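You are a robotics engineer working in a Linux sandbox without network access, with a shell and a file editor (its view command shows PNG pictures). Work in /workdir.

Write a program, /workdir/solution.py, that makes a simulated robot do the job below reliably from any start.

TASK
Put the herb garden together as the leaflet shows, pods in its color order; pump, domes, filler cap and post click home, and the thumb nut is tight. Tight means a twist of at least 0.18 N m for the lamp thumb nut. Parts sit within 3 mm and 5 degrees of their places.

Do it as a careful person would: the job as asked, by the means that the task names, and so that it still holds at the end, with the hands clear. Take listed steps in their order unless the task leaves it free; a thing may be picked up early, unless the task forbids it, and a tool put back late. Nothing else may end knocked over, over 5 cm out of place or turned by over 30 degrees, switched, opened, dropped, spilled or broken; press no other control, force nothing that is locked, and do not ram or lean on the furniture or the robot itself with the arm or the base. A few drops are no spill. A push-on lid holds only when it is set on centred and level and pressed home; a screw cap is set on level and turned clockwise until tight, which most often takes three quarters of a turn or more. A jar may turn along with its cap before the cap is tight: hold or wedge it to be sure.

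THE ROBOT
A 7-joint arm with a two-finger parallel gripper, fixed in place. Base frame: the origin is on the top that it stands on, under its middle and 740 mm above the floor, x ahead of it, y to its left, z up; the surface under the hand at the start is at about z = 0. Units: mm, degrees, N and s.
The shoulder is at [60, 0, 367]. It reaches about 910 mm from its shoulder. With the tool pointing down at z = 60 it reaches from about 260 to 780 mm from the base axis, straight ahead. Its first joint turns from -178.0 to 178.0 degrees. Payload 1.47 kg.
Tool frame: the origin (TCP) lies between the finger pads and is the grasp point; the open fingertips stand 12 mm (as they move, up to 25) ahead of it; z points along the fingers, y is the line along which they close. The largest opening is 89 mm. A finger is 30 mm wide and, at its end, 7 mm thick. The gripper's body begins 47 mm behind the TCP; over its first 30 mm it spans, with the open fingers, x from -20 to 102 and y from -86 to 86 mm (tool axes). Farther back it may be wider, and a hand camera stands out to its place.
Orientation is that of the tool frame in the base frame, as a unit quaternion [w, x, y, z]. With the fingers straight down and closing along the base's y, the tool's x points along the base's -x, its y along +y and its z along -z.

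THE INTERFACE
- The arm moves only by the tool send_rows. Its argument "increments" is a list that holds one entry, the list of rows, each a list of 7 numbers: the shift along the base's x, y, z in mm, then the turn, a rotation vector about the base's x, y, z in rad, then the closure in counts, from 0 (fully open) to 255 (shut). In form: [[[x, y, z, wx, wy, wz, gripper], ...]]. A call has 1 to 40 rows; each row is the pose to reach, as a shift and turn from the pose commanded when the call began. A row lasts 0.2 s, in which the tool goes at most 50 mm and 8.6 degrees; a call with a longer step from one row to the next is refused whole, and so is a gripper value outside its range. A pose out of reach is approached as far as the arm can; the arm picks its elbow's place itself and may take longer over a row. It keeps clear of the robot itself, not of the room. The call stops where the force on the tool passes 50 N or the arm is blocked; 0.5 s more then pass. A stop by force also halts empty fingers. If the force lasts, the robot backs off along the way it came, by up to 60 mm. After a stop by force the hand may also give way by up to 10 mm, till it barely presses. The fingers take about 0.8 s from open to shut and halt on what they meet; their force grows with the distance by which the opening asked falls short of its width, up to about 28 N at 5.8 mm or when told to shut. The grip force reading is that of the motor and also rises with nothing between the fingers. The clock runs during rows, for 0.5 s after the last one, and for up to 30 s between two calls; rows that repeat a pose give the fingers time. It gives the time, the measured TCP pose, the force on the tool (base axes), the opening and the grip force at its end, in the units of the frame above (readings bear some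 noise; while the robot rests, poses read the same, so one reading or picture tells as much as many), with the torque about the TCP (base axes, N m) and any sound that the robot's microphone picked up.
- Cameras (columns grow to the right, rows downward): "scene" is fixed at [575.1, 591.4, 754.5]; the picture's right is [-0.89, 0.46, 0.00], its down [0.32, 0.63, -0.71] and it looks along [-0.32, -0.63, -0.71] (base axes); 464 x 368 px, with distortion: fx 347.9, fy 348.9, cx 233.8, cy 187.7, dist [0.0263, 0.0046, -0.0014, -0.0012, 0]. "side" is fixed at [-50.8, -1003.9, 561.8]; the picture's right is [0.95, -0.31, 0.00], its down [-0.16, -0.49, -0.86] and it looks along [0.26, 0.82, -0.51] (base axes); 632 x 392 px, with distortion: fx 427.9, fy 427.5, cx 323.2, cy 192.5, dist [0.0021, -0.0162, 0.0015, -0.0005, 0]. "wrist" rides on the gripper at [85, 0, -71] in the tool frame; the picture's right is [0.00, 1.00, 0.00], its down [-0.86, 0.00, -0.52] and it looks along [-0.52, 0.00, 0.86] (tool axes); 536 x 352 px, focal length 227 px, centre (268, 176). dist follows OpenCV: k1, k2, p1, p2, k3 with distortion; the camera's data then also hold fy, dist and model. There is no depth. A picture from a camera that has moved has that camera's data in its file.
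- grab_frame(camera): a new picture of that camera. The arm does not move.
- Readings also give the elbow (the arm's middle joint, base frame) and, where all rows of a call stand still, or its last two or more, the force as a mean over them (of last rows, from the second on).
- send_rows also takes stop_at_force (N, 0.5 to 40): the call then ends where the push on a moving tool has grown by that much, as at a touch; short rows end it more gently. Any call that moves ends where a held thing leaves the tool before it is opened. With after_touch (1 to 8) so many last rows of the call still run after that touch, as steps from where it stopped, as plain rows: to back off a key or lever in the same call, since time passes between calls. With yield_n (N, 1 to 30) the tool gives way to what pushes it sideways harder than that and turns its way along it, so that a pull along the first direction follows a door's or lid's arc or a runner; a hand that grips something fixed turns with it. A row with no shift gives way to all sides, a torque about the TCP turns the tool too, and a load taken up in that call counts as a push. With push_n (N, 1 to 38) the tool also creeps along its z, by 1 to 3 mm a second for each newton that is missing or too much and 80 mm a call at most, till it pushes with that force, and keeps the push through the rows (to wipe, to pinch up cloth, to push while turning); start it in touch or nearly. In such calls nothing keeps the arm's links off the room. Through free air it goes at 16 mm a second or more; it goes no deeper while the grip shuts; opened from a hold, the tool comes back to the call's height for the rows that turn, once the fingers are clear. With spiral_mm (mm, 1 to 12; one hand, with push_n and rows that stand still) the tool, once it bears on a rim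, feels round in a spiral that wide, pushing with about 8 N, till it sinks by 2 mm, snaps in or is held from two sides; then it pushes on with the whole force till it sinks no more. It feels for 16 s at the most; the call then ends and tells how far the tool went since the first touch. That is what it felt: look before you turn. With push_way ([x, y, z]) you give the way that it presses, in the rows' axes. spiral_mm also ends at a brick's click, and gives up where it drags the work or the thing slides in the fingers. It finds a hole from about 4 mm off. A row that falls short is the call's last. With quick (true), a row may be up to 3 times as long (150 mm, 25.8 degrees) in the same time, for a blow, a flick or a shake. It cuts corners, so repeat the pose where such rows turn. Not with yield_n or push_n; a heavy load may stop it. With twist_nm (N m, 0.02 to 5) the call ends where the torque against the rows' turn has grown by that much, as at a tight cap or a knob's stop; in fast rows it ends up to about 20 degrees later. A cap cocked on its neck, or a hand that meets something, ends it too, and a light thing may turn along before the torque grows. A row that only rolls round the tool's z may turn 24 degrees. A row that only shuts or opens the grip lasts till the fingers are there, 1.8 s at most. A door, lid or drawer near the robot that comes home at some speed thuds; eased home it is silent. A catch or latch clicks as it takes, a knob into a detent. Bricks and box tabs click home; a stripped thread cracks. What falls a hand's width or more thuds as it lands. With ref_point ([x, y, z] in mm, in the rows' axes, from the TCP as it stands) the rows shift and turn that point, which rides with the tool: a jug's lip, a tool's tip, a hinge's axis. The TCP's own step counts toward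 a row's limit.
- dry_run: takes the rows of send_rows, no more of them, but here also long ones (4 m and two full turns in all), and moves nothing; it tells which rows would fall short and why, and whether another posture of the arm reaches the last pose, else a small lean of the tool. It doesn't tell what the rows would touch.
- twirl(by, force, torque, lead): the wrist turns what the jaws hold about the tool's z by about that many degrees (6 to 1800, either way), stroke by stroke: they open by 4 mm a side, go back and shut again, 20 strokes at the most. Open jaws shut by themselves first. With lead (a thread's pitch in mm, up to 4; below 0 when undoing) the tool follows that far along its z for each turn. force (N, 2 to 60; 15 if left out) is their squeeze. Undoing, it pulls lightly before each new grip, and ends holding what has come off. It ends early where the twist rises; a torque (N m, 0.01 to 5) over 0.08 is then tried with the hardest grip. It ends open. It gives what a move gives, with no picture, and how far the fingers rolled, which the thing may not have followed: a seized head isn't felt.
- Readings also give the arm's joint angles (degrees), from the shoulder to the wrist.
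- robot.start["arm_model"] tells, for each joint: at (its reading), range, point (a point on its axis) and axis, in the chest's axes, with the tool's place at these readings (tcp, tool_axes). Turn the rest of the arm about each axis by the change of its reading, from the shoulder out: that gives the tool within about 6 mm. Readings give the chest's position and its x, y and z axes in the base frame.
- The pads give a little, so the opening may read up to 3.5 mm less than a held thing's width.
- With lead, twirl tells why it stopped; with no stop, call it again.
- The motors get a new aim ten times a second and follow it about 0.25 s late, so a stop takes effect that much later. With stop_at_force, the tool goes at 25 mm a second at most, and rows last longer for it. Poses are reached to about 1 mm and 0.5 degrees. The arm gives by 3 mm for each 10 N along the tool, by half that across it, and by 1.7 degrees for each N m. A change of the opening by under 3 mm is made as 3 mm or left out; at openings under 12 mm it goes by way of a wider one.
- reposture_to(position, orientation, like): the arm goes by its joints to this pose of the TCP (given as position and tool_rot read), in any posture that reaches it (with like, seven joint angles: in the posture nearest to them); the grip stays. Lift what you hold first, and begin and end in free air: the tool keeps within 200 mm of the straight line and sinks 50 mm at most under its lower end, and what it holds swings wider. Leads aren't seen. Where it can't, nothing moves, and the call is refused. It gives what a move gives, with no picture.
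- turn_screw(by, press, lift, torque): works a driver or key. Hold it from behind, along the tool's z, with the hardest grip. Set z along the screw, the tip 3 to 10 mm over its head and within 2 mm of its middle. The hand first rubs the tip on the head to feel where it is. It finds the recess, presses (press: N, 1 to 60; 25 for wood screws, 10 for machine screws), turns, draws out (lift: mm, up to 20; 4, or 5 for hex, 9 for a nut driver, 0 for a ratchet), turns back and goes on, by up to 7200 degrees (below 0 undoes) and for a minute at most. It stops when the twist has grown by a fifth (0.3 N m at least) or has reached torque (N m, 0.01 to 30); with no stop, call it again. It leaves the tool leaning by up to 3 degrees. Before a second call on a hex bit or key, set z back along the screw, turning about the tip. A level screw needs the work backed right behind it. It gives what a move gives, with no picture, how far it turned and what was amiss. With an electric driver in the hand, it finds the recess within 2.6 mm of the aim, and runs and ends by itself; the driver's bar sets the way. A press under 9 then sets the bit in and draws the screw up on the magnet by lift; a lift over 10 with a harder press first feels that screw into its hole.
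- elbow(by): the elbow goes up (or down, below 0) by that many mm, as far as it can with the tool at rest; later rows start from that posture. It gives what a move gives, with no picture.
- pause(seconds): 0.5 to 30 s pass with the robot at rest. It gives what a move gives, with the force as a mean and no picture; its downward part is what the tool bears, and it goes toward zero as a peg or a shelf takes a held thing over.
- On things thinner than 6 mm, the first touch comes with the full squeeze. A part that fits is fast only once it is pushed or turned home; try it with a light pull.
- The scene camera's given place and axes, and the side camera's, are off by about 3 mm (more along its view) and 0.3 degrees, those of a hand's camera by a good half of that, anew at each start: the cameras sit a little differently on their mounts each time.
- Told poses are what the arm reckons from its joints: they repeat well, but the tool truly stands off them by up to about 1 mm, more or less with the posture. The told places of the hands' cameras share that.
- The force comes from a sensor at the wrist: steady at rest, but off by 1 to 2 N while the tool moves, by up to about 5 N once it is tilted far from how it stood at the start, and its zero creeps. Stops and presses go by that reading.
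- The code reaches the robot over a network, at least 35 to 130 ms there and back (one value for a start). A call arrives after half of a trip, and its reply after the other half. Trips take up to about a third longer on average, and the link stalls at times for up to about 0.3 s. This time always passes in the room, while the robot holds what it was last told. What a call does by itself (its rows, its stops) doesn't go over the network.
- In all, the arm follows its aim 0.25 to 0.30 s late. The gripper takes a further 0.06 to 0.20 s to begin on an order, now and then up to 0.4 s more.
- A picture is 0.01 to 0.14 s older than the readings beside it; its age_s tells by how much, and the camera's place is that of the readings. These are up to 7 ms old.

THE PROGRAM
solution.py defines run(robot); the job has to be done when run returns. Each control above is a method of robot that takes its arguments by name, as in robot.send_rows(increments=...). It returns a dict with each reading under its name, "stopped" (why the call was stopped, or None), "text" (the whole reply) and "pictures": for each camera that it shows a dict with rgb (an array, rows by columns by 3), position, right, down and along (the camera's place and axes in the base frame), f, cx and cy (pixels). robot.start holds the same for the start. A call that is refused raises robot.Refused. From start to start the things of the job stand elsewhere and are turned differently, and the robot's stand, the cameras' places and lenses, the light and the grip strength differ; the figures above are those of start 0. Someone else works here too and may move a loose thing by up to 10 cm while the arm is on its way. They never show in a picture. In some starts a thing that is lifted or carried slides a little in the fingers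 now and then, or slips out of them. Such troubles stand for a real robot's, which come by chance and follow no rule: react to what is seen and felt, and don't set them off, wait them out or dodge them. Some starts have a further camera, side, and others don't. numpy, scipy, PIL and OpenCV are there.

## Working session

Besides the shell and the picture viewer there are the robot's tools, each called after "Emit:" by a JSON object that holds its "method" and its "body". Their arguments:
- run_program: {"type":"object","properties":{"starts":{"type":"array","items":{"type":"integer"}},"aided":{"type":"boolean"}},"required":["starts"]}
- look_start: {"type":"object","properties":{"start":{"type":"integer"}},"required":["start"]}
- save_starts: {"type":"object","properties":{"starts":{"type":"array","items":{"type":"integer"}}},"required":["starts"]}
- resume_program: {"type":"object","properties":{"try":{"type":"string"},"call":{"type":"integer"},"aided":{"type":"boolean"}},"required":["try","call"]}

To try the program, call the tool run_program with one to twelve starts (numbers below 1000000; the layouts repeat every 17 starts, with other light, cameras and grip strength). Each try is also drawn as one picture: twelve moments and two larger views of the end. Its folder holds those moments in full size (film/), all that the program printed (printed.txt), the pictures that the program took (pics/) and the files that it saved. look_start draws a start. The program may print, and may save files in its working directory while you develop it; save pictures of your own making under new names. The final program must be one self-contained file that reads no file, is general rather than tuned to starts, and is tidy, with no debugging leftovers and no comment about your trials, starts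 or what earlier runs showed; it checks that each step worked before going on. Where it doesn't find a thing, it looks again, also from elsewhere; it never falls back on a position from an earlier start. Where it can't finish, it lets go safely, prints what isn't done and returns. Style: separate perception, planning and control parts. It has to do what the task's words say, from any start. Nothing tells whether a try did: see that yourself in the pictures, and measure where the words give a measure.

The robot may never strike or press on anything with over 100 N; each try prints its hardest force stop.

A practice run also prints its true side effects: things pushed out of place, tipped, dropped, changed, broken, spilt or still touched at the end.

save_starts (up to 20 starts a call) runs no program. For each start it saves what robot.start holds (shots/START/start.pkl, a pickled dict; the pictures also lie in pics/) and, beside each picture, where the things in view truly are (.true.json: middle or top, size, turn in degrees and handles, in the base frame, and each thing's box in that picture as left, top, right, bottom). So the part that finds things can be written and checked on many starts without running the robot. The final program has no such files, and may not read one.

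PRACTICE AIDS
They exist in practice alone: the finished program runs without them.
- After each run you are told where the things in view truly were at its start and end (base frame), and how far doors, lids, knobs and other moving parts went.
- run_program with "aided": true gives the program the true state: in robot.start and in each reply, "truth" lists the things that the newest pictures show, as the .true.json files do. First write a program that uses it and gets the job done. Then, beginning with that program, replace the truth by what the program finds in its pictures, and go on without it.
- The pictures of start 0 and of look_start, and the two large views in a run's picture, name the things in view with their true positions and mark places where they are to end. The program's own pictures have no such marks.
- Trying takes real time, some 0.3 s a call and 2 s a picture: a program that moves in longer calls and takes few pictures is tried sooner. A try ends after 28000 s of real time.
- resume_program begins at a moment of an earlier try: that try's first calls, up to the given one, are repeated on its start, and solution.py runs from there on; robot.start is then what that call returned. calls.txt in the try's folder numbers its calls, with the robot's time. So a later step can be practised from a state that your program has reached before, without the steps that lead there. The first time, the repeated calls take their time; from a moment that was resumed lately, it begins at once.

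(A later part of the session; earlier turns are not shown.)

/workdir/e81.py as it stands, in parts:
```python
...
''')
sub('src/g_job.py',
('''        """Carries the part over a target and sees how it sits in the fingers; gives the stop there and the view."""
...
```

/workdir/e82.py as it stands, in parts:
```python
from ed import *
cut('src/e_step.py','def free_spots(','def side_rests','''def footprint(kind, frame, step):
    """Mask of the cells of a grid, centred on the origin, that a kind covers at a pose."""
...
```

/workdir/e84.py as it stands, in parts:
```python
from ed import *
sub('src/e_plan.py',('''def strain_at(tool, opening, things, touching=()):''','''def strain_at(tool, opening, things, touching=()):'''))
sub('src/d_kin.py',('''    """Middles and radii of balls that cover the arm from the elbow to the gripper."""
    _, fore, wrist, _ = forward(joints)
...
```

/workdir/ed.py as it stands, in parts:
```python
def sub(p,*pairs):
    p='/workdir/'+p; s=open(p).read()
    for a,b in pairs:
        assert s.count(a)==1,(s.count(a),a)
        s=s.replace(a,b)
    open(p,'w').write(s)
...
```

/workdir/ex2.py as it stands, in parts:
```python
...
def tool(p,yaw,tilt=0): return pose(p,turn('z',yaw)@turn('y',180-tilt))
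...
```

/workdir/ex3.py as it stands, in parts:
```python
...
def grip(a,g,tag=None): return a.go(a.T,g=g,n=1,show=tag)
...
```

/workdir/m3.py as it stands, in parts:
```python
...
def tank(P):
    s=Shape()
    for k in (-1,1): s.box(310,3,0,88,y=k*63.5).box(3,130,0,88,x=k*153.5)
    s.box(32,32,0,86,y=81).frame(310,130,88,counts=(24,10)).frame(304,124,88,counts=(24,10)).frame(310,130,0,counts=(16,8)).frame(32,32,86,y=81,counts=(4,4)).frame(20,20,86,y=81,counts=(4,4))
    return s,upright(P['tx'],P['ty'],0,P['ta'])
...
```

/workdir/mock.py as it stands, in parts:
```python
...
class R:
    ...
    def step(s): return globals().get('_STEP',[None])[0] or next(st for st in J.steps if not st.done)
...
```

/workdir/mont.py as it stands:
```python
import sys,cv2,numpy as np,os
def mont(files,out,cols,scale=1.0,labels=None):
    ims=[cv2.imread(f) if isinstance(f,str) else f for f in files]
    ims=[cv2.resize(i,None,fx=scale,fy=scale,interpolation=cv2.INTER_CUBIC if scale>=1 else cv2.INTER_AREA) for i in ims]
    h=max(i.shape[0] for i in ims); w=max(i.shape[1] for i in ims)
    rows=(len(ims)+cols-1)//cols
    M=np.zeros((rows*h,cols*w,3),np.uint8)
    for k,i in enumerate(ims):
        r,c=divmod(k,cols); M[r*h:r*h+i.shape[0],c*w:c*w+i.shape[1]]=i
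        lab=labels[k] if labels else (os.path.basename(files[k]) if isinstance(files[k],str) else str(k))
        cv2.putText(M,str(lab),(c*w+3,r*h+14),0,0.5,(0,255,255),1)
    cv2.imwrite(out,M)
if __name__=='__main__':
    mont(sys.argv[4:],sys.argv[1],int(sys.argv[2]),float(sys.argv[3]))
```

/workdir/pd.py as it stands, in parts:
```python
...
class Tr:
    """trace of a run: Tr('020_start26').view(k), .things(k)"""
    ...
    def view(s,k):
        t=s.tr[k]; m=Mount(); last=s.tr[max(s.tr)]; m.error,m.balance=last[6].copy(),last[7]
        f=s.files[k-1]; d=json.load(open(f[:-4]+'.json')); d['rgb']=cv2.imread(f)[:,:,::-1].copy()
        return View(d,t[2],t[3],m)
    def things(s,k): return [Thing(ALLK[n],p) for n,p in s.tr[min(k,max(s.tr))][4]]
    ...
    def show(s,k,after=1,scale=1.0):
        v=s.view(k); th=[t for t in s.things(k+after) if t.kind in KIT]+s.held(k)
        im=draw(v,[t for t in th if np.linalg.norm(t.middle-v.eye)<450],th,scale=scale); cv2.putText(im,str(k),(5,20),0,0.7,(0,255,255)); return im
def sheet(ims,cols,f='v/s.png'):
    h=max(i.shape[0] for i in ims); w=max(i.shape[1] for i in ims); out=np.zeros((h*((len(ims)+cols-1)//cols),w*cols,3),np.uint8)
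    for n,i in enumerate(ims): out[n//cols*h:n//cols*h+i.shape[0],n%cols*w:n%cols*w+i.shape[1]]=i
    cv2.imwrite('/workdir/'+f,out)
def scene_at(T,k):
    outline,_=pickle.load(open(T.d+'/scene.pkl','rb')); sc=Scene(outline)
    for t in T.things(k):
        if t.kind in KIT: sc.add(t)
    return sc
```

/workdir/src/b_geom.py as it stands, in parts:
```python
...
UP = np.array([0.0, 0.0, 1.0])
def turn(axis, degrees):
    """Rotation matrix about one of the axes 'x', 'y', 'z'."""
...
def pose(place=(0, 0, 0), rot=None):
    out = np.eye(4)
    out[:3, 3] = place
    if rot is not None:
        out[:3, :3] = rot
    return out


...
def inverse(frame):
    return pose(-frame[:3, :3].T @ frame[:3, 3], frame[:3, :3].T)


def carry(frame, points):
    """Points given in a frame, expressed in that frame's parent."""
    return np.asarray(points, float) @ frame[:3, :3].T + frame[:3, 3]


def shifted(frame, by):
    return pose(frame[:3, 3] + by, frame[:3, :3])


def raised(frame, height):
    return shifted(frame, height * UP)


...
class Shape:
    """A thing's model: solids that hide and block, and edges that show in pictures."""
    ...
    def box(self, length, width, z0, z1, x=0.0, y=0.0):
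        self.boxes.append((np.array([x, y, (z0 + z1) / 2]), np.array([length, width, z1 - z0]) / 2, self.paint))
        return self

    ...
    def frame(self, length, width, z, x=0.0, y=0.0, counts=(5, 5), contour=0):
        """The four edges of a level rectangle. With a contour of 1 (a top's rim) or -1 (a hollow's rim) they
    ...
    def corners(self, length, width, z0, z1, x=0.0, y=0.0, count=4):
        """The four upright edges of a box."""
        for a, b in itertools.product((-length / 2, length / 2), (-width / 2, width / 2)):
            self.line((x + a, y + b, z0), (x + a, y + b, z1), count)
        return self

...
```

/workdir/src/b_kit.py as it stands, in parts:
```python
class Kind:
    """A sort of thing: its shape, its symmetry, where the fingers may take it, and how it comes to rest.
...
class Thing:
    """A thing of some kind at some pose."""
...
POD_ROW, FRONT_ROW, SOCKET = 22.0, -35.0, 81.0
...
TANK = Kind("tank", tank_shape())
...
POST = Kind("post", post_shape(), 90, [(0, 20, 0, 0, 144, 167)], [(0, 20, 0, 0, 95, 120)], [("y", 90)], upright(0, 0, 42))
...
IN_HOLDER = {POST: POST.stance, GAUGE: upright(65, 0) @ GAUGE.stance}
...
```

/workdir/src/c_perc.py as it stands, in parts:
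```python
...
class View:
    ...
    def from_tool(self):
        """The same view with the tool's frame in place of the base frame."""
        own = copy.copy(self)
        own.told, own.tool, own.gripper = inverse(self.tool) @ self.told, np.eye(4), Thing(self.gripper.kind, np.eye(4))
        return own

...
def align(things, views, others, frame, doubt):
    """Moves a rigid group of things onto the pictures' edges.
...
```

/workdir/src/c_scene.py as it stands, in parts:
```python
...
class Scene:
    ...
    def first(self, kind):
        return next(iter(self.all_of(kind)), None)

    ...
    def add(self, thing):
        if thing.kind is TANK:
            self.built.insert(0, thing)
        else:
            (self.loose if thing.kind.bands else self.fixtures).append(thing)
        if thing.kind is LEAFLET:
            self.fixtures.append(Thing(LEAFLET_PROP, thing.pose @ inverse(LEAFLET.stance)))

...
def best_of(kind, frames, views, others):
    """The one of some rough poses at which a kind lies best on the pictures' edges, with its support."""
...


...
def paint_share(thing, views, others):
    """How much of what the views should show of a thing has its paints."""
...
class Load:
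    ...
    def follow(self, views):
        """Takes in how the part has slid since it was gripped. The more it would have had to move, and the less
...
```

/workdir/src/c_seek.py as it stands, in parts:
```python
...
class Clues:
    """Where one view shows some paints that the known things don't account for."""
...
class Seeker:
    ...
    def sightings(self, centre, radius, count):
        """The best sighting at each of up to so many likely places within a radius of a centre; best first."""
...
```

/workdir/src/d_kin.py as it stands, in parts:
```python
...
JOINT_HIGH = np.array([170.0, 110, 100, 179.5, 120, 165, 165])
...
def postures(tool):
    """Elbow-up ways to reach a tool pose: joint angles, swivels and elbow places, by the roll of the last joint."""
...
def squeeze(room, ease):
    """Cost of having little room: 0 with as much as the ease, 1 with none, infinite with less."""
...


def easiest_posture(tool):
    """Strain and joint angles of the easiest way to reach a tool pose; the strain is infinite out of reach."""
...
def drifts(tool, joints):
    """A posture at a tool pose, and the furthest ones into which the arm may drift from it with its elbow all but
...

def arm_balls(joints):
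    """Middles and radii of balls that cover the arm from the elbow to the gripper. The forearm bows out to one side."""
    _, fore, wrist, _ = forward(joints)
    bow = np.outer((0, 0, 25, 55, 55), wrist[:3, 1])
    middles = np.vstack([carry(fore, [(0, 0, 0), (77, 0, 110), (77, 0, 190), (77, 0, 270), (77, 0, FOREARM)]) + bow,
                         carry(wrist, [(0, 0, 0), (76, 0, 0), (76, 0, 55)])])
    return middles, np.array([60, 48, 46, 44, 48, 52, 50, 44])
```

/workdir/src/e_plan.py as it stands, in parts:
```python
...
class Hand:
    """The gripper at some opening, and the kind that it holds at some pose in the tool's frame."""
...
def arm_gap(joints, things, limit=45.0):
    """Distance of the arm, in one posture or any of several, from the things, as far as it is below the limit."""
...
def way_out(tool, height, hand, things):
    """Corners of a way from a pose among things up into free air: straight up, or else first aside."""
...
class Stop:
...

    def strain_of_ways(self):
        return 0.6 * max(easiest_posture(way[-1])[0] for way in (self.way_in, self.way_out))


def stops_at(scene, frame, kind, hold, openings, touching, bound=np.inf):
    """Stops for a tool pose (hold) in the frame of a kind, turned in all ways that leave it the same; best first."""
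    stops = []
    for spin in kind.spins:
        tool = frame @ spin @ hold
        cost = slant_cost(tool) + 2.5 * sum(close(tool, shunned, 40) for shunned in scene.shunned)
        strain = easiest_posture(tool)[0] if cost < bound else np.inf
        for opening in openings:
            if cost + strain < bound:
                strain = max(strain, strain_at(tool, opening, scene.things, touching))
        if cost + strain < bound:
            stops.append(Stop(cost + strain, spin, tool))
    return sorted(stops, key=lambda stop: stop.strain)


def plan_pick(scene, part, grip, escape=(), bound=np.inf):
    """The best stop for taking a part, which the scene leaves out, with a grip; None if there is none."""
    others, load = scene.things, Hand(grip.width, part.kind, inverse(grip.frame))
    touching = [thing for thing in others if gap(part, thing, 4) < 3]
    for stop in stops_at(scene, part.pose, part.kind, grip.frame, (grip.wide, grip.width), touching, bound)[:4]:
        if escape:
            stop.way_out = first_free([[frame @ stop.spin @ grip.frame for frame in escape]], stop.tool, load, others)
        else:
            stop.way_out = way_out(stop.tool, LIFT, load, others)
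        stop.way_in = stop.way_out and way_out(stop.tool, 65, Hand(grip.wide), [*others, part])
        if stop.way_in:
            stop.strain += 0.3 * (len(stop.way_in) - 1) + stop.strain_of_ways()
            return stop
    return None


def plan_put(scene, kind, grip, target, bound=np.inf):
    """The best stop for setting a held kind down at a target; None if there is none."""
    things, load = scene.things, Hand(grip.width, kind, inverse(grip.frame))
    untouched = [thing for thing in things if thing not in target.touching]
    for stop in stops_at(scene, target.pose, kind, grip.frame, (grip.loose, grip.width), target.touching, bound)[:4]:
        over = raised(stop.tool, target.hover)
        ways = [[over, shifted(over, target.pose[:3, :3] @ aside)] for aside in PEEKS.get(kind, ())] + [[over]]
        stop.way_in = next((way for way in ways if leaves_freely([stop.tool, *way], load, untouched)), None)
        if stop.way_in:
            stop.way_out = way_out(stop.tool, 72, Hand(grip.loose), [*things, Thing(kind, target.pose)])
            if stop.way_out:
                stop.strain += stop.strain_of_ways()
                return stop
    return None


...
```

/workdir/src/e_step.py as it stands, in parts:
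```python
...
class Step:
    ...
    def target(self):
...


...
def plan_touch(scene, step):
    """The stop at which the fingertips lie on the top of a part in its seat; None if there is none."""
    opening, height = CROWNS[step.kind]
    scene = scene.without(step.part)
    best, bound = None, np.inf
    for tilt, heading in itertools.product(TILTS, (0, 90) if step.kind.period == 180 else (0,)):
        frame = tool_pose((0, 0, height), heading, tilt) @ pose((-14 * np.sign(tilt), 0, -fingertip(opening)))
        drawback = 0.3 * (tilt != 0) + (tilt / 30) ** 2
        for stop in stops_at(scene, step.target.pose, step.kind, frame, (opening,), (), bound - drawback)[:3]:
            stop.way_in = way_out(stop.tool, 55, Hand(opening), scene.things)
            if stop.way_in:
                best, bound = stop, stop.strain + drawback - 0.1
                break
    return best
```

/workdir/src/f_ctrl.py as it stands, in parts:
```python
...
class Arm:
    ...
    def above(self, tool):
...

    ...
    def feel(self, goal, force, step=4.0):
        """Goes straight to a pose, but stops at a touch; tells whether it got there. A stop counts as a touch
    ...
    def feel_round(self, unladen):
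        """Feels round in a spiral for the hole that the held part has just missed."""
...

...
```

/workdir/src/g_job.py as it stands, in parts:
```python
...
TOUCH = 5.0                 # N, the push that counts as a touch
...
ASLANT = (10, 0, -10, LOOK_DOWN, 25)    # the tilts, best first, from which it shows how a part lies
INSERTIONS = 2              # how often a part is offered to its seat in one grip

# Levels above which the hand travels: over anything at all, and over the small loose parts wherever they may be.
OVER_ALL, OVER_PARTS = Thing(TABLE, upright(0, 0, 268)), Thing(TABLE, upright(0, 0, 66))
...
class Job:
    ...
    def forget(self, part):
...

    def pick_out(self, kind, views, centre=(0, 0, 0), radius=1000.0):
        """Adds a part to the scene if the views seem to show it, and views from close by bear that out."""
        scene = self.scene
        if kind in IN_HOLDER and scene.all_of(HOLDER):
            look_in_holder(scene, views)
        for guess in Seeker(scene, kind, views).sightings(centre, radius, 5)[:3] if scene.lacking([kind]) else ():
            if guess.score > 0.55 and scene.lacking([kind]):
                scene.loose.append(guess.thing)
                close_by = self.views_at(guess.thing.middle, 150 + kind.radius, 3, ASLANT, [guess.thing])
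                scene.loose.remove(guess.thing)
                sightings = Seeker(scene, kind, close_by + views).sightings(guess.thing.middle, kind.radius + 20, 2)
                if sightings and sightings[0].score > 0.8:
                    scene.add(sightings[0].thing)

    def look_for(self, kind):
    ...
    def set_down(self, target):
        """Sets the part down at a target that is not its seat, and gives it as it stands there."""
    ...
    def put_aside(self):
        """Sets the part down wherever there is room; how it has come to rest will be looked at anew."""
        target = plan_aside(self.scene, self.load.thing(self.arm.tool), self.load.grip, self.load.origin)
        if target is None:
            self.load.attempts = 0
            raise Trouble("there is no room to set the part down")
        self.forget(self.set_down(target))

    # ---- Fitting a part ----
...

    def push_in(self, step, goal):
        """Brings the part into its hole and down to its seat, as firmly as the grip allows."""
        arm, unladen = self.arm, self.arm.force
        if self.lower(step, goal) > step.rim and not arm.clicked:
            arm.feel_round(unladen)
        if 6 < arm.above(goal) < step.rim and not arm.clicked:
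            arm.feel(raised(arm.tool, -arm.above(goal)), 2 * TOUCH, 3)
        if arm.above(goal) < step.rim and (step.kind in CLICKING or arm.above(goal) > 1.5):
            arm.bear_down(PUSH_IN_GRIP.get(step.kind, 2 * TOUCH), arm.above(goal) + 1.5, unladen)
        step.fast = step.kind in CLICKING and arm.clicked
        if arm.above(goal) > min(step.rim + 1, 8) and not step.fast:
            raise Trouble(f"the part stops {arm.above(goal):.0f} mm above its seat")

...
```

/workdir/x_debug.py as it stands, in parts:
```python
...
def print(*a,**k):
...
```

```bash
cd /workdir && cat > t84.py <<'EOF'
exec(open('/workdir/pd.py').read())
T=Tr('035_start72')
sheet([T.show(158,0),T.show(161),T.show(169,0),T.show(171,0)],2)
EOF
OMP_NUM_THREADS=1 timeout 100 python3 t84.py; grep "cand pic" runs/035_start72/log.txt | sed -n 1,40p | cut -c1-110
```

```text
[  97  241]    cand pic 19 3 views pump m0.67 s0.46 [ 446. -591.   20.] lean 0
[  97  241]    cand pic 19 3 views pump m0.66 s0.46 [ 446. -591.   20.] lean 0
[  97  241]    cand pic 19 3 views pump m0.38 s0.39 [ 476. -287.   77.] lean 131
[ 116  257]    cand pic 22 6 views pump m0.70 s0.48 [ 445. -591.   20.] lean 0
[ 116  257]    cand pic 22 6 views pump m0.69 s0.43 [ 445. -591.   20.] lean 0
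[1162 1522]    cand pic 116 3 views post m0.37 s0.13 [ 92. 224.  10.] lean 89
[1162 1522]    cand pic 116 3 views post m0.24 s0.22 [423. 192. 102.] lean 0
[1162 1522]    cand pic 116 3 views post m0.27 s0.15 [331. -26. 194.] lean 0
[1187 1557]    cand pic 124 11 views post m0.39 s0.19 [548.  21.  10.] lean 90
[1187 1557]    cand pic 124 11 views post m0.24 s0.11 [ 327. -130.  185.] lean 44
[1187 1557]    cand pic 124 11 views post m0.19 s0.13 [253. -20. 161.] lean 50
[1223 1580]    cand pic 127 14 views post m0.30 s0.14 [563.  30.  26.] lean 89
[1223 1580]    cand pic 127 14 views post m-0.01 s0.41 [630.  12. 188.] lean 70
[1241 1617]    cand pic 132 16 views post m0.47 s0.11 [551.  27.  10.] lean 89
[1241 1617]    cand pic 132 16 views post m0.32 s0.07 [291.  51. 194.] lean 0
[1241 1617]    cand pic 132 16 views post m0.25 s0.08 [ 330. -128.  181.] lean 68
[1283 1645]    cand pic 135 19 views post m0.49 s0.19 [574.  19.  10.] lean 90
[1283 1645]    cand pic 135 19 views post m0.27 s0.15 [516. -84.  75.] lean 110
[1301 1686]    cand pic 142 19 views post m0.27 s0.56 [ 564. -203.   37.] lean 77
[1301 1686]    cand pic 142 19 views post m0.60 s0.20 [571.  20.  10.] lean 90
[1301 1686]    cand pic 142 19 views post m0.24 s0.07 [ 287. -146.  158.] lean 66
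[1346 1716]    cand pic 145 22 views post m0.18 s0.49 [ 544. -221.  106.] lean 78
[1346 1716]    cand pic 145 22 views post m0.13 s0.18 [ 535. -140.   26.] lean 90
[1363 1730]    cand pic 148 22 views post m0.38 s0.32 [555. 141. 105.] lean 17
[1363 1730]    cand pic 148 22 views post m0.26 s0.14 [580. -19. 262.] lean 143
[1395 1778]    cand pic 154 18 views post m0.53 s0.48 [321. 257.  10.] lean 89
[1395 1778]    cand pic 154 18 views post m0.42 s0.26 [329. 250.  10.] lean 89
[1395 1778]    cand pic 154 18 views post m0.10 s0.38 [ 614. -289.   10.] lean 90
[1434 1805]    cand pic 157 21 views post m0.53 s0.30 [329. 249.  10.] lean 89
[1434 1805]    cand pic 157 21 views post m0.52 s0.21 [306. 266.  10.] lean 90
[1569 1956]    cand pic 172 3 views post m0.30 s0.20 [221.  69. 112.] lean 89
[1569 1956]    cand pic 172 3 views post m0.12 s0.32 [327. -69. 165.] lean 22
[1569 1956]    cand pic 172 3 views post m0.36 s0.07 [113. 215.  10.] lean 89
[1594 1990]    cand pic 180 11 views post m0.36 s0.20 [550.  23.  21.] lean 89
[1594 1990]    cand pic 180 11 views post m0.35 s0.16 [324.  27. 194.] lean 0
[1594 1990]    cand pic 180 11 views post m0.29 s0.11 [-102. -151.  102.] lean 0
[1627 2014]    cand pic 183 14 views post m0.22 s0.17 [546.  27.  30.] lean 94
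[1627 2014]    cand pic 183 14 views post m0.14 s0.17 [597.  62. 199.] lean 134
[1646 2050]    cand pic 188 16 views post m0.35 s0.42 [567.  26.  35.] lean 78
[1646 2050]    cand pic 188 16 views post m0.28 s0.12 [269.   4. 158.] lean 41
```

View /workdir/v/s.png

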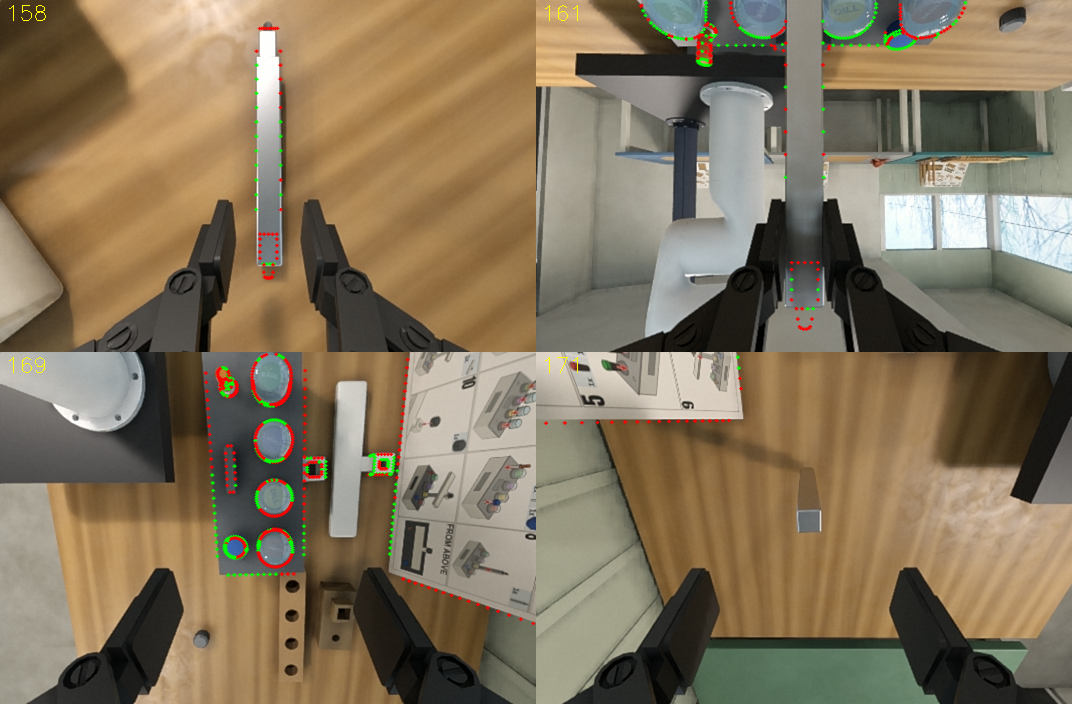

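```bash
cd /workdir && cat src/c_seek.py; sed -n 200,262p src/c_perc.py
```

```text
# ---- Finding a part however it has fallen -----------------------------------

class Clues:
    """Where one view shows some paints that the known things don't account for."""

    def __init__(self, view, scene, paints):
        self.view, self.eye, size = view, view.eye, view.open.shape
        pixels = np.indices(size)[::-1].reshape(2, -1).T
        rays = np.c_[(pixels - view.centre) / view.focal, np.ones(len(pixels))] @ view.camera[:3, :3].T
        over_table = scene.on_table(self.eye + rays * self.eye[2] / np.maximum(-rays[:, 2:], 1e-3)).reshape(size)
        known = np.where(over_table, view.fit_of(("lit wood",)), 1.0)
        self.depth = np.full(size, 1e4, np.float32)
        for thing in scene.blinds:
            points, coats = fine_skin(thing.kind)
            for coat in set(coats):
                spots, layer = carry(thing.pose, points[coats == coat]), np.full(size, 1e4, np.float32)
                np.minimum.at(layer, view.index(spots), np.linalg.norm(spots - self.eye, axis=1).astype(np.float32))
                layer = cv2.erode(layer, np.ones((5, 5), np.uint8))
                nearer = layer < self.depth
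                self.depth[nearer] = layer[nearer]
                known[nearer] = view.fit_of((IN_SHADE.get(coat, coat),))[nearer] if coat else 1.0
        each = np.array([view.fit_of((paint,)) * (1 - 0.7 * known) for paint in paints], np.float32)
        self.any = cv2.GaussianBlur(each.max(axis=0), (0, 0), 0.8)
        self.each = np.array([np.maximum(cv2.GaussianBlur(one, (0, 0), 0.8), 0.25 * self.any) for one in each])

    def sight(self, points):
        """The pixels that show the points, and which of the points nothing known hides."""
        index = self.view.index(points)
        return index, self.view.open[index] & (np.linalg.norm(points - self.eye, axis=-1) < self.depth[index] + 8)

    def around(self, corners):
        """How much of the paints shows just outside of the outlines of some sets of corners."""
        pixels, angles = self.view.project(corners), np.radians(np.arange(0, 360, 30))
        outermost = (pixels @ np.array([np.cos(angles), np.sin(angles)])).argmax(axis=1)
        starts = np.take_along_axis(pixels, outermost[..., None], axis=1)
        sides = np.roll(starts, -1, axis=1) - starts
        ring = (starts + 2.5 * unit(sides[..., ::-1] * (1, -1)))[:, :, None] + sides[:, :, None] * [[0.17], [0.5], [0.83]]
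        ring = np.clip(ring + 0.5, 0, self.view.size - 1).astype(int)
        lengths = np.linalg.norm(sides, axis=2) + 1e-6
        return (self.any[ring[..., 1], ring[..., 0]].mean(axis=2) * lengths).sum(axis=1) / lengths.sum(axis=1)


class Seeker:
    """Seeks a kind at any pose, by laying its paints on the clues of some views."""

    def __init__(self, scene, kind, views):
        self.scene, self.kind, self.rng = scene, kind, np.random.default_rng(len(views))
        points, coats = fine_skin(kind)
        paints = sorted(set(coats) - {None})
        counts = np.array([np.sum(coats == paint) for paint in paints]) ** 0.5
        chosen = [self.rng.choice(np.flatnonzero(coats == paint), int(90 * count / counts.sum()))
                  for paint, count in zip(paints, counts)]
        self.coats = np.concatenate([np.full(len(some), number) for number, some in enumerate(chosen)])
        spots = points[np.concatenate(chosen)]
        self.normals = unit(np.transpose([kind.shape.distance(spots + step) - kind.shape.distance(spots - step)
                                          for step in np.eye(3)]))
        self.spots = spots - kind.middle - 0.7 * self.normals
        outermost = {int((points @ way).argmax()) for way in self.rng.normal(size=(150, 3))}
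        self.corners = points[sorted(outermost)] - kind.middle
        self.clues = [Clues(view, scene, paints) for view in views]

    def hot_spots(self, centre, radius):
        """Places within a radius of a centre at which the views agree on the paints, and how well they do."""
        step = float(np.clip(radius / 70, 4, 8))
        places = grid_of(np.multiply(centre, (1, 1, 0)), radius, step)
        places, found = places[self.scene.on_table(places)], []
        for height in np.arange(6, 200, 1.5 * step):
            points, fitting, shown = places + height * UP, 0.0, 0.4
            for clues in self.clues:
                index, free = clues.sight(points)
                fitting, shown = fitting + free * clues.any[index], shown + free
            found.append(np.c_[points, fitting / shown - height / 4000][fitting > 0.2 * shown])
        found = np.vstack(found)
        return found[:, :3], found[:, 3]

    def rate(self, turns, middles, clues):
        """How well the part fits the clues at each of some poses."""
        spots, corners = (middles[:, None] + points @ turns.transpose(0, 2, 1) for points in (self.spots, self.corners))
        normals, total, weight = self.normals @ turns.transpose(0, 2, 1), 0.0, 0.3
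        for clue in clues:
            index, free = clue.sight(spots)
            facing = np.clip(dot(normals, unit(clue.eye - middles)[:, None]) + 0.2, 0, 0.7)
            shares = facing * free / facing.sum(axis=1, keepdims=True)
            seen = shares.sum(axis=1)
            total = total + (shares * clue.each[(self.coats, *index)]).sum(axis=1) - 0.6 * seen * clue.around(corners)
            weight = weight + seen
        return total / weight + np.minimum(corners[:, :, 2].min(axis=1) + 1, 0) / 25

    def climb(self, places, clues, leaning):
        """Poses near some places, at a rest or else leaning, at which the part fits the clues; best first."""
        rng, kind, tries, climbers = self.rng, self.kind, 2500, 24
        resting = np.array([rest[:3, :3] for rest in kind.rests])[rng.integers(len(kind.rests), size=tries)]
        leans = leaning * rng.normal(size=(tries, 3)) * rng.choice((0.25, 0.6, 2.0), (tries, 1))
        yaws = rng.uniform(0, 2 * np.pi, (tries, 1)) * UP
        turns = (Rotation.from_rotvec(yaws) * Rotation.from_rotvec(leans)).as_matrix() @ resting
        handles = rng.choice(self.spots, tries) * rng.uniform(0, 1, (tries, 1))
        middles = rng.choice(places, tries) - (turns @ handles[..., None])[..., 0]
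        best = np.argsort(-self.rate(turns, middles, clues))[:climbers]
        turns, middles = turns[best], middles[best]
        for size in np.geomspace(max(6, kind.radius / 5), 0.7, 26):
            steps = size * rng.normal(size=(climbers, 9, 6)) * (rng.random((climbers, 9, 6)) < 0.5)
            steps[:, 0] = 0
            spins = Rotation.from_rotvec(steps[..., 3:].reshape(-1, 3) * (leaning, leaning, 1) * 1.6 / kind.radius)
            turns = spins.as_matrix() @ np.repeat(turns, 9, axis=0)
            middles = (middles[:, None] + steps[..., :3]).reshape(-1, 3)
            ratings = self.rate(turns, middles, clues)
            best = 9 * np.arange(climbers) + ratings.reshape(climbers, 9).argmax(axis=1)
            turns, middles = turns[best], middles[best]
        frames = []
        for number in np.argsort(-ratings[best]):
            frame = pose(middles[number], turns[number]) @ pose(-kind.middle)
            if not any(alike(kind, frame, other) for other in frames):
                frames.append(frame)
        return frames

    def judge(self, part, fit, clues, leaning):
        """A sighting, marked down if the part would float, sink into something, or lean on nothing."""
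        rooms = [nearness(part, thing) for thing in self.scene.blinds if not far_apart(part, thing)] + [20.0]
        floor = carry(part.pose, fine_skin(part.kind)[0])[:, 2].min()
        doubt = np.clip(abs(min(floor, *rooms)) - 3, 0, 10) / 30 + leaning * np.clip(min(rooms), 3, 12) / 60
        fit.support *= fit.count / (fit.count + 8 * len(clues))
        return Sighting(part, self.rate(part.pose[None, :3, :3], part.middle[None], clues)[0] - doubt, fit)

    def polish(self, frame, clues, leaning):
        """The sightings that come of laying a rough pose on the edges."""
        kind, views, others = self.kind, [clue.view for clue in clues], self.scene.blinds
        part = Thing(kind, frame)
        for doubt in (3.0, 1.5) if leaning else ():
            lean = min(np.degrees(1.3 * doubt / kind.radius), 2 * doubt)
            twist = 4 * doubt if kind is POST else lean * (kind.period > 0)
            fit = align([part], views, others, part.pose @ pose(kind.middle), (doubt, doubt, doubt, lean, lean, twist))
        found = [self.judge(part, fit, clues, True)] if leaning else []
        level = at_rest(part, self.scene)
        if level:
            found.append(self.judge(level, align([level], views, others, level_frame(level), level_doubt(level, 3, 4)),
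                                    clues, False))
        return found

    def sightings(self, centre, radius, count):
        """The best sighting at each of up to so many likely places within a radius of a centre; best first."""
        places, heats = self.hot_spots(centre, radius)
        found = []
        while len(found) < count and len(places):
            hottest = places[heats.argmax()]
            near = np.linalg.norm(places - hottest, axis=1) < self.kind.radius + 15
            clues = sorted((clue for clue in self.clues if clue.sight(hottest)[1]),
                           key=lambda clue: np.linalg.norm(clue.eye - hottest))[:4]
            options = [sighting for leaning in (False, True)
                       for frame in self.climb(places[near & (heats > 0.6 * heats.max())], clues, leaning)[:6]
                       for sighting in self.polish(frame, clues, leaning)]
            found.append(max(options, key=lambda sighting: sighting.score))
            places, heats = places[~near], heats[~near]
        return sorted(found, key=lambda sighting: -sighting.score)


def far_apart(a, b):
    return np.linalg.norm(a.middle - b.middle) > a.kind.radius + b.kind.radius + 20


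def alike(kind, a, b):
    """Whether two poses of a kind are much the same."""
    middle = pose(kind.middle)
    error = inverse(a @ middle) @ b @ middle
    twist = wrap(yaw_of(error), kind.period) if kind.period else 0
    return np.linalg.norm(error[:3, 3]) < 3 and lean_of(error) < np.degrees(5 / kind.radius) and abs(twist) < 12


def at_rest(part, scene):
    """The part set level on what is under it, if it lies nearly as it would rest there; else None."""
    rest = part.kind.rests[part.rest]
    ups = [(rest @ spin)[2, :3] for spin in part.kind.spins]
    if part.kind.period == 0:
        ups = [np.r_[np.hypot(*rest[2, :2]) * unit(part.pose[2, :2]), rest[2, 2]]]
    tip = np.cross(part.pose[:3, :3] @ max(ups, key=lambda up: up @ part.pose[2, :3]), UP)
    if np.linalg.norm(tip) > min(0.2, 7 / part.kind.radius):
        return None
    centre = level_frame(part)
    level = Thing(part.kind, centre @ pose(rot=cv2.Rodrigues(tip)[0]) @ inverse(centre) @ part.pose)
    lowest = carry(level.pose, fine_skin(part.kind)[0])[:, 2].min()
    floors = [thing.pose[2, 3] + height for thing in scene.things if not far_apart(part, thing)
              for height in FLOORS.get(thing.kind, ())]
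    drop = min((lowest - floor for floor in floors), key=abs)
    return Thing(part.kind, raised(level.pose, -drop)) if abs(drop) < 8 else None
    return offsets[best], weights[best]


def best_shift(edges, frame, doubt):
    """Tries a grid of motions within the doubt; gives the one that lies best on edges and the grid's steps."""
    gains = np.vstack([e.gains(frame) for e in edges])
    gain = np.sqrt((gains ** 2).mean(axis=0)) * 1.5
    counts = np.minimum(np.floor(gain * doubt / 0.8), 8).astype(int)
    counts[np.argsort(gain * doubt)[:3]] = 0
    steps = doubt / np.maximum(counts, 1)
    grid = np.array(list(itertools.product(*(np.arange(-n, n + 1) for n in counts)))) * steps
    moves = grid @ gains.T
    reach = int(min(np.abs(moves).max() + 2, 40))
    width = max(0.7, 0.5 * (gain * steps * (counts > 0)).max())
    strengths = np.vstack([e.marks(reach)[1] for e in edges])
    spread = np.zeros_like(strengths)
    for shift in range(-int(5 * width), int(5 * width) + 1):
        spread = np.maximum(spread, np.roll(strengths, shift, axis=1) * np.exp(-0.5 * (shift / 2 / width) ** 2))
    columns = np.clip(np.round(2 * (moves + reach)), 0, spread.shape[1] - 1).astype(int)
    scores = spread[np.arange(len(gains)), columns].mean(axis=1)
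    scores -= 0.02 * ((grid / np.maximum(doubt, 1e-9)) ** 2).sum(axis=1)
    return grid[scores.argmax()], np.where(counts > 0, steps, doubt), width


class Fit:
    """How a model lies on the pictures: the share of its edge points that met an edge, their number, and
    how far (mm) the frame's origin may be off."""

    def __init__(self, support=0.0, count=0, spread=np.inf):
        self.support, self.count, self.spread = support, count, spread


def align(things, views, others, frame, doubt):
    """Moves a rigid group of things onto the pictures' edges.

    doubt tells how far (mm, degrees) the group may be off along and about the frame's axes.
    """
    doubt, moved = np.array(doubt, float), np.zeros(6)
    starts = [thing.pose for thing in things]

    def edges_after(motion):
        for thing, start in zip(things, starts):
            thing.pose = frame @ nudge(motion) @ inverse(frame) @ start
        return [Edges(view, thing, [*things, *others]) for view in views for thing in things]

    left, width = doubt, np.inf
    for _ in range(3):
        edges = edges_after(moved)
        if sum(len(e.points) for e in edges) < 8:
            return Fit()
        if width > 0.7:
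            shift, left, width = best_shift(edges, frame @ pose(moved[:3]), left)
            moved = moved + shift
    stiffness = np.diag((0.6 / np.maximum(doubt, 1e-4)) ** 2)
    for width in (1.2, 0.8, 0.6):
        edges = edges_after(moved)
        if sum(len(e.points) for e in edges) < 8:
            return Fit()
        gains = np.vstack([e.gains(frame @ pose(moved[:3])) for e in edges])
        offsets, weights = nearest_marks(edges, width)
        normal = gains.T @ (gains * weights[:, None]) + stiffness
        moved = moved + np.linalg.solve(normal, gains.T @ (weights * offsets) - stiffness @ moved)
    edges_after(moved)
```

```bash
cd /workdir && cat > t85.py <<'EOF'
exec(open('/workdir/pd.py').read())
T=Tr('035_start72'); ims=[]
sc=scene_at(T,116)
for k in (114,115,116,155,156,157):
    v=T.view(k); c=Clues(v,sc,['metal','sky']); im=(v.rgb[:,:,::-1]*255).astype(np.uint8).copy(); im[...,2]=np.maximum(im[...,2],(c.any*255).astype(np.uint8)); im[...,0]=im[...,0]*(1-c.any); im[...,1]=im[...,1]*(1-c.any)
    ims.append(cv2.resize(im,None,fx=.7,fy=.7,interpolation=cv2.INTER_AREA))
sheet(ims,3)
post=[t for t in T.things(158) if t.kind is POST][0]; views=[T.view(k) for k in (155,156,157)]; m=pose(POST.middle)
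for flip in (0,180):
    for shift in (-12,0,12):
        s,t=best_of(POST,[post.pose@m@pose((0,0,shift),turn('x',flip))@inverse(m)],views,sc.blinds); print(flip,shift,round(s,2),t.middle,round(paint_share(t,views,sc.blinds),2))
EOF
OMP_NUM_THREADS=1 timeout 200 python3 t85.py
```

```text
0 -12 0.28 [320.  255.7  10. ] 0.58
0 0 0.33 [330.1 248.   10. ] 0.61
0 12 0.26 [339.5 241.4  10. ] 0.59
180 -12 0.53 [319.3 256.1  10. ] 0.6
180 0 0.32 [330.3 248.2  10. ] 0.6
180 12 0.29 [339.1 241.7  10. ] 0.58
```

View /workdir/v/s.png

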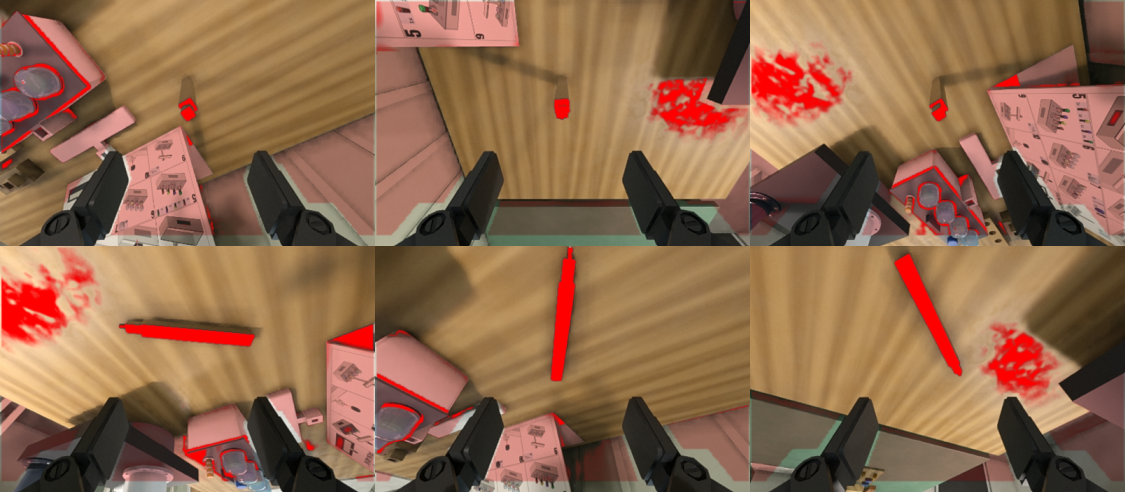

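```bash
cd /workdir && grep -n "def tank_shape" -A16 src/b_kit.py; grep -n "def likeness_of" -A22 src/c_perc.py; sed -n 1,40p src/b_kit.py
```

```text
71:def tank_shape():
72-    shape = Shape().painted("white").box(307, 126, 0, 11).box(32, 32, 0, 86, y=SOCKET).bore(10, 86, y=SOCKET)
73-    for s in (-1, 1):
74-        shape.box(309, 4, 3, 87.3, y=s * 63).box(4, 129, 3, 87.3, x=s * 153)
75-    shape.painted(None).box(124, 1, 23, 57, y=-65)
76-    for s in (-1, 1):
77-        for length, width, x, y, counts in ((39, 2.8, 0, s * 20.1 - 5, (5, 0)), (2.8, 23.4, s * 28, -5, (0, 4))):
78-            shape.box(length, width, 11, 15.9, x, y).frame(length, width, 15.9, x, y, counts, contour=1)
79-            shape.frame(length, width, 11, x, y, counts, contour=-1)
80-        shape.line((s * 59.7, -65.3, 25.7), (s * 59.7, -65.3, 54.4), 5)
81-        shape.line((-60, -65.3, 40 + s * 14.4), (60, -65.3, 40 + s * 14.4), 10)
82-    shape.frame(310.2, 130.2, 87.3, counts=(24, 12), contour=1).frame(302, 122.1, 87.3, counts=(24, 12), contour=-1)
83-    shape.frame(306, 125.6, 0, counts=(12, 0), contour=-1).corners(32, 32, 0, 86, y=SOCKET)
84-    return shape.frame(32, 32, 86, y=SOCKET, contour=1).frame(20.6, 20.6, 86, y=SOCKET)
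85-
86-
87-def deck_shape():
266:def likeness_of(thing, view, others):
267-    """A kind that has a thing's edges exactly where a view shows them, in the tool's frame. The edges that
268-    other things hide stay as they are modelled."""
269-    edges, shape = Edges(view, thing, []), Shape().box(0, 0, 0, 0)
270-    offsets, weights = nearest_marks([edges], 1.0)
271-    hidden = hidden_by(others, thing, edges.points, view.eye)
272-    points = edges.points + edges.slopes * (offsets * ~hidden / (edges.slopes ** 2).sum(axis=1))[:, None]
273-    keep = hidden | (weights > 0.25)
274-    shape.edge(carry(inverse(view.tool), points[keep]), edges.tangents[keep] @ view.tool[:3, :3])
275-    return Kind(thing.kind.name, shape)
276-
277-
278-def level_frame(thing):
279-    return pose(thing.middle)
280-
281-
282-def level_doubt(thing, shift, degrees):
283-    """Doubt about a thing that rests on something level; a standing round one has no turn to find."""
284-    spins = thing.kind.period == 0 and abs(thing.pose[2, 2]) > 0.9
285-    return shift, shift, 0, 0, 0, 0 if spins else degrees
286-
287-
288-def calibrate(mount, things, views, others):


class Kind:
    """A sort of thing: its shape, its symmetry, where the fingers may take it, and how it comes to rest.

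    period   turn about its z after which it looks the same (0 if it is round)
    bands    (heading, width, x, y, lowest, highest): the jaws close to that width across that
             heading, on the line x, y between those heights
    spares   further bands, which do for moving it about but not for fitting it
    topples  (axis, degrees) by which it may lie turned after a fall
    stance   its pose when it stands as the kit is laid out
    """

    def __init__(self, name, shape, period=360, bands=(), spares=(), topples=(), stance=np.eye(4)):
        self.name, self.shape, self.period = name, shape, period
        self.bands, self.spares, self.topples, self.stance = bands, spares, topples, stance
        self.low, self.high = shape.bounds()
        self.middle = (self.low + self.high) / 2
        self.radius = float(np.linalg.norm(self.high - self.low)) / 2

    def rests(self):
        """Its poses at rest over the table: the stance, then the toppled ones."""
        toppled = [pose(rot=turn(axis, degrees)) for axis, degrees in self.topples]
        return [self.stance, *(raised(frame, -carry(frame, self.shape.skin(3)[0])[:, 2].min()) for frame in toppled)]

    def skin(self):
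        return self.shape.skin(np.clip(self.radius / 8, 5, 14))[0]

    def spins(self):
        """The turns about its z that leave it the same."""
        return [upright(0, 0, 0, yaw) for yaw in np.arange(0, 360, self.period or 15)]


class Thing:
    """A thing of some kind at some pose."""

    def __init__(self, kind, frame):
```

```bash
cd /workdir && cat > t86.py <<'EOF'
exec(open('/workdir/pd.py').read())
MOUTH=Kind('mouth',Shape().box(0,0,0,0).frame(32,32,34.7,contour=1,counts=(10,10)).frame(MW:=float(sys.argv[1]),MW,34.7,counts=(10,10)))
FOOT=Kind('foot',Shape().box(20,20,0,30).corners(19.5,19.5,0,30,count=10).frame(19.5,19.5,0,counts=(10,10)))
truth={72:(1.2,0),68:(0.8,2.8),67:(-0.5,0.5),75:(0.5,3.3),77:(0.8,-1.5),61:(-1,-1.5),63:(0,3),66:(3.3,1.3)}
for s in truth:
    T=Tr(f'037_start{s}'); k=max(T.tr)-3; things=T.things(k); tank=[t for t in things if t.kind is TANK][0]; seat=tank.pose@pose((0,SOCKET,51.3)); ih=T.tr[k][5][1]
    out=[]
    for ks in ((k-2,),(k-2,k-1),(k,)):
        views=[T.view(j) for j in ks]
        mouth=Thing(MOUTH,seat); f1=align([mouth],views,[Thing(POST,v.tool@ih) for v in views],pose(carry(seat,(0,0,34.7))),(3,3,0,0,0,0))
        foot=Thing(FOOT,ih); lv=inverse(views[0].tool)@pose(carry(views[0].tool@ih,(0,0,0)))
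        f2=align([foot],[v.from_tool() for v in views],[],lv,(4,4,0,0,0,0))
        dm=seat[:3,:3].T@(mouth.pose-seat)[:3,3]; df=seat[:3,:3].T@views[0].tool[:3,:3]@(foot.pose-ih)[:3,3]
        out.append('%s-%s=%s s%.2f %.2f'%(dm[:2],df[:2],(dm-df)[:2],f1.support,f2.support))
    print(s,truth[s],' | '.join(out))
EOF
OMP_NUM_THREADS=1 timeout 200 python3 t86.py 20.6
```

```text
72 (1.2, 0) [ 0.6 -0.5]-[ 1.1 -0.7]=[-0.5  0.1] s0.68 0.70 | [ 0.5 -0.5]-[ 0.9 -0.6]=[-0.5  0.2] s0.70 0.59 | [ 0.7 -2. ]-[ 1. -1.]=[-0.3 -1.1] s0.49 0.61
68 (0.8, 2.8) [-0.1 -0.1]-[ 0.4 -1.3]=[-0.5  1.2] s0.92 0.93 | [-0.  0.]-[ 0.5 -0.9]=[-0.6  1. ] s0.91 0.82 | [-0.3  0.4]-[0.  4.3]=[-0.3 -3.8] s0.74 0.69
67 (-0.5, 0.5) [-0.  -0.2]-[-0.   0.1]=[ 0.  -0.3] s0.90 0.90 | [-0.  -0.1]-[-0.2 -0. ]=[ 0.2 -0.1] s0.90 0.85 | [0.1 0.2]-[-0.9  2.7]=[ 1.  -2.5] s0.89 0.80
75 (0.5, 3.3) [-0.2  0. ]-[-0.8 -1.4]=[0.7 1.4] s0.73 0.82 | [-0.1  0. ]-[-0.9 -1.3]=[0.9 1.3] s0.76 0.71 | [-0.2 -0.1]-[-0.1  3.9]=[-0.1 -4. ] s0.66 0.54
77 (0.8, -1.5) [-0.3 -0.2]-[-0.9 -0. ]=[ 0.6 -0.1] s0.74 0.88 | [-0.3 -0.1]-[-0.8  0.1]=[ 0.6 -0.2] s0.72 0.81 | [-0.1 -0.1]-[-3.   0.5]=[ 2.9 -0.6] s0.74 0.85
61 (-1, -1.5) [-0.   0.1]-[ 0.5 -1. ]=[-0.5  1.2] s0.84 0.93 | [-0.1  0.2]-[ 0.5 -0.7]=[-0.5  0.8] s0.84 0.84 | [-0.2 -0.2]-[-0.  -1.4]=[-0.2  1.2] s0.96 0.82
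63 (0, 3) [-0.3 -0.1]-[-0.5 -2.4]=[0.2 2.3] s0.77 0.87 | [-0.2 -0.3]-[-0.5 -2.4]=[0.3 2.1] s0.75 0.74 | [-0.6 -0.1]-[-0.7 -2.9]=[0.1 2.8] s0.74 0.72
66 (3.3, 1.3) [0.3 0.5]-[-1.6 -1.2]=[1.9 1.7] s0.64 0.74 | [0.4 0.6]-[-1.6 -1. ]=[2.  1.6] s0.62 0.60 | [-0.5  0.5]-[-0.3 -0.4]=[-0.3  0.9] s0.53 0.65
```

```bash
cd /workdir && cat > e85.py <<'EOF'
from ed import *
sub('src/d_kin.py',('''def arm_balls(joints):''','''def nearest_posture(tool, joints):
    """The way to reach a tool pose that differs least from a posture."""
    others = postures(tool)[0]
    return others[np.linalg.norm(others - joints, axis=1).argmin()]


def cramped(tool):
    """Whether the wrist may come so near to the shoulder that the arm stalls, and then catches up with a jerk."""
    return postures(tool)[0][:, 3].max(initial=0) > JOINT_HIGH[3]


def arm_balls(joints):'''))
sub('src/e_plan.py',('''    def strain_of_ways(self):
        return 0.6 * max(easiest_posture(way[-1])[0] for way in (self.way_in, self.way_out))
''','''    def add_strain_of_ways(self, things):
        """Tells whether the ways can be gone. On its way in, the arm changes its posture as little as it can."""
        (entering, joints), (leaving, _) = (easiest_posture(way[-1]) for way in (self.way_in, self.way_out))
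        room = arm_gap(drifts(self.tool, nearest_posture(self.tool, joints)), things)
        self.strain += 0.6 * max(entering, leaving) + 0.3 * float(squeeze(room - 5, 25))
        return np.isfinite(self.strain)
'''),('''        if stop.way_in:
            stop.strain += 0.3 * (len(stop.way_in) - 1) + stop.strain_of_ways()
            return stop
''','''        if stop.way_in and stop.add_strain_of_ways(others):
            stop.strain += 0.3 * (len(stop.way_in) - 1)
            return stop
'''),('''def stops_at(scene, frame, kind, hold, openings, touching, bound=np.inf):
    """Stops for a tool pose (hold) in the frame of a kind, turned in all ways that leave it the same; best first."""
''','''def stops_at(scene, frame, kind, hold, openings, touching, bound=np.inf, feeling=0.0):
    """Stops for a tool pose (hold) in the frame of a kind, turned in all ways that leave it the same; best first.
    The tool may have to feel its way down to them from some height."""
'''),('''        strain = easiest_posture(tool)[0] if cost < bound else np.inf
''','''        strain = easiest_posture(tool)[0] if cost < bound else np.inf
        if feeling and cost + strain < bound and (cramped(tool) or cramped(raised(tool, feeling))):
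            continue
'''),('''    for stop in stops_at(scene, target.pose, kind, grip.frame, (grip.loose, grip.width), target.touching, bound)[:4]:
''','''    openings = grip.loose, grip.width
    for stop in stops_at(scene, target.pose, kind, grip.frame, openings, target.touching, bound, target.hover)[:4]:
'''),('''            if stop.way_out:
                stop.strain += stop.strain_of_ways()
                return stop
''','''            if stop.way_out and stop.add_strain_of_ways(things):
                return stop
'''))
sub('src/e_step.py',('''        for stop in stops_at(scene, step.target.pose, step.kind, frame, (opening,), (), bound - drawback)[:3]:
            stop.way_in = way_out(stop.tool, 55, Hand(opening), scene.things)
            if stop.way_in:
                best, bound = stop, stop.strain + drawback - 0.1
                break
''','''        for stop in stops_at(scene, step.target.pose, step.kind, frame, (opening,), (), bound - drawback, 22)[:3]:
            stop.way_in = stop.way_out = way_out(stop.tool, 55, Hand(opening), scene.things)
            if stop.way_in and stop.add_strain_of_ways(scene.things) and stop.strain + drawback < bound:
                best, bound = stop, stop.strain + drawback - 0.1
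                break
'''))
sub('src/g_job.py',('''    def push_in(self, step, goal):''','''    def peck(self, step, goal):
        """Tries a long part, which a spiral would only swing in the fingers, at places ever further round the one
        where it has missed its hole."""
        arm, clear = self.arm, max(self.arm.above(goal), step.entry) + 3.5
        for number in range(2, PECKS):
            aim = shifted(goal, np.sqrt(number) * turn("z", GOLDEN_ANGLE * number)[:, 0])
            arm.follow([raised(arm.tool, clear - arm.above(goal)), raised(aim, clear)])
            arm.feel(raised(aim, -3), TOUCH, 2.5)
            if arm.above(goal) < step.rim:
                return

    def push_in(self, step, goal):'''),('''            arm.feel_round(unladen)
''','''            if step.kind in IN_HOLDER:
                self.peck(step, goal)
            else:
                arm.feel_round(unladen)
'''),('''INSERTIONS = 2              # how often a part is offered to its seat in one grip
''','''INSERTIONS = 2              # how often a part is offered to its seat in one grip
PECKS, GOLDEN_ANGLE = 48, 137.5
'''),('''        """Sets the part down wherever there is room; how it has come to rest will be looked at anew."""
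''','''        """Sets the part down wherever there is room. How it has come to rest will be looked at anew; only the post,
        which is tall and hard to see, stays in the scene."""
'''),('''        self.forget(self.set_down(target))
''','''        part = self.set_down(target)
        if part.kind is not POST:
            self.forget(part)
'''),('''                    scene.add(sightings[0].thing)
''','''                    scene.add(right_way_round(scene, sightings[0].thing, close_by))
'''))
sub('src/c_seek.py',('''def far_apart(a, b):''','''def right_way_round(scene, part, views):
    """A fallen post looks much the same end for end; only its edges tell which way round it lies."""
    if part.kind is not POST or part.stands:
        return part
    frames = [part.pose @ pose(POST.middle + shift * UP, turn("x", flip)) @ pose(-POST.middle)
              for flip in (0, 180) for shift in (-13, 0, 13)]
    return best_of(POST, frames, views, scene.blinds)[1]


def far_apart(a, b):'''))
EOF
python3 e85.py && cat p1.py && nproc
```

```text
exec(open('/workdir/pd.py').read())
for n in map(int,sys.argv[1:]):
    sc=scene_of(n); out=[]; t0=time.time(); J=easiest_posture(tool_pose((400,0,350),90))[1]; LIT=[Thing(TABLE,upright(0,0,66))]
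    for step in leaflet_steps(sc.built[0],POD_COLOURS):
        kind=step.kind
        if not sc.all_of(kind):
            step.part=Thing(kind,step.target.pose); sc.built.append(step.part); out.append(kind.name[:4]+':none'); continue
        for k in range(3):
            t1=time.time(); best=plan_step(sc,step,sc.loose_of(kind))
            if best is None: out.append(kind.name[:4]+':FAIL'); bp=[p for p in sc.loose if p.kind is kind][0]; break
            bp=best.part; t2=time.time(); put=plan_put(sc.without(bp),kind,best.grip,best.target)
            r1=route(J,best.pick.way_in[-1],Hand(best.grip.wide),sc.things+LIT)
            if not r1: print("NR",J,easiest_posture(best.pick.way_in[-1]),forward(J)[3][:3,3],best.pick.way_in[-1][:3,3],to_polar(forward(J)[3],J[6]),to_polar(best.pick.way_in[-1],easiest_posture(best.pick.way_in[-1])[1][6]),Hand(best.grip.wide).gaps(forward(J)[3],sc.things+LIT,25).min(),Hand(best.grip.wide).gaps(best.pick.way_in[-1],sc.things+LIT,25).min())
            J1=easiest_posture(best.pick.way_out[-1])[1]
            r2=route(J1,put.way_in[-1],Hand(best.grip.width,kind,inverse(best.grip.frame)),[t for t in sc.things if t is not bp]+LIT)
            J=easiest_posture(put.way_out[-1])[1]; st=not best.target.is_seat
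            if best.strain>1.5 or st or not r1 or not r2 or time.time()-t1>8:
              out.append('%s%s:%.1f/%d%s%s'%(kind.name[:4],'(stage)' if st else '',best.strain,round(180-lean_of(best.grip.frame)),'' if r1 else ' NOROUTE1','' if r2 else ' NOROUTE2')+('' if time.time()-t1<8 else '[%d+%ds]'%(t2-t1,time.time()-t2)))
            if not st: break
            bp.pose=best.target.pose
        sc.loose.remove(bp); bp.pose=step.target.pose; sc.built.append(bp); step.part=bp
        if kind in CROWNS:
            pr=plan_touch(sc,step)
            if not pr or pr.strain>1.5 or lean_of(pr.tool)<179: out.append('press-%s:%s'%(kind.name[:4],pr and '%.1f/%d'%(pr.strain,round(180-lean_of(pr.tool)))))
    print(n,round(time.time()-t0),' '.join(out),flush=True)
2
```

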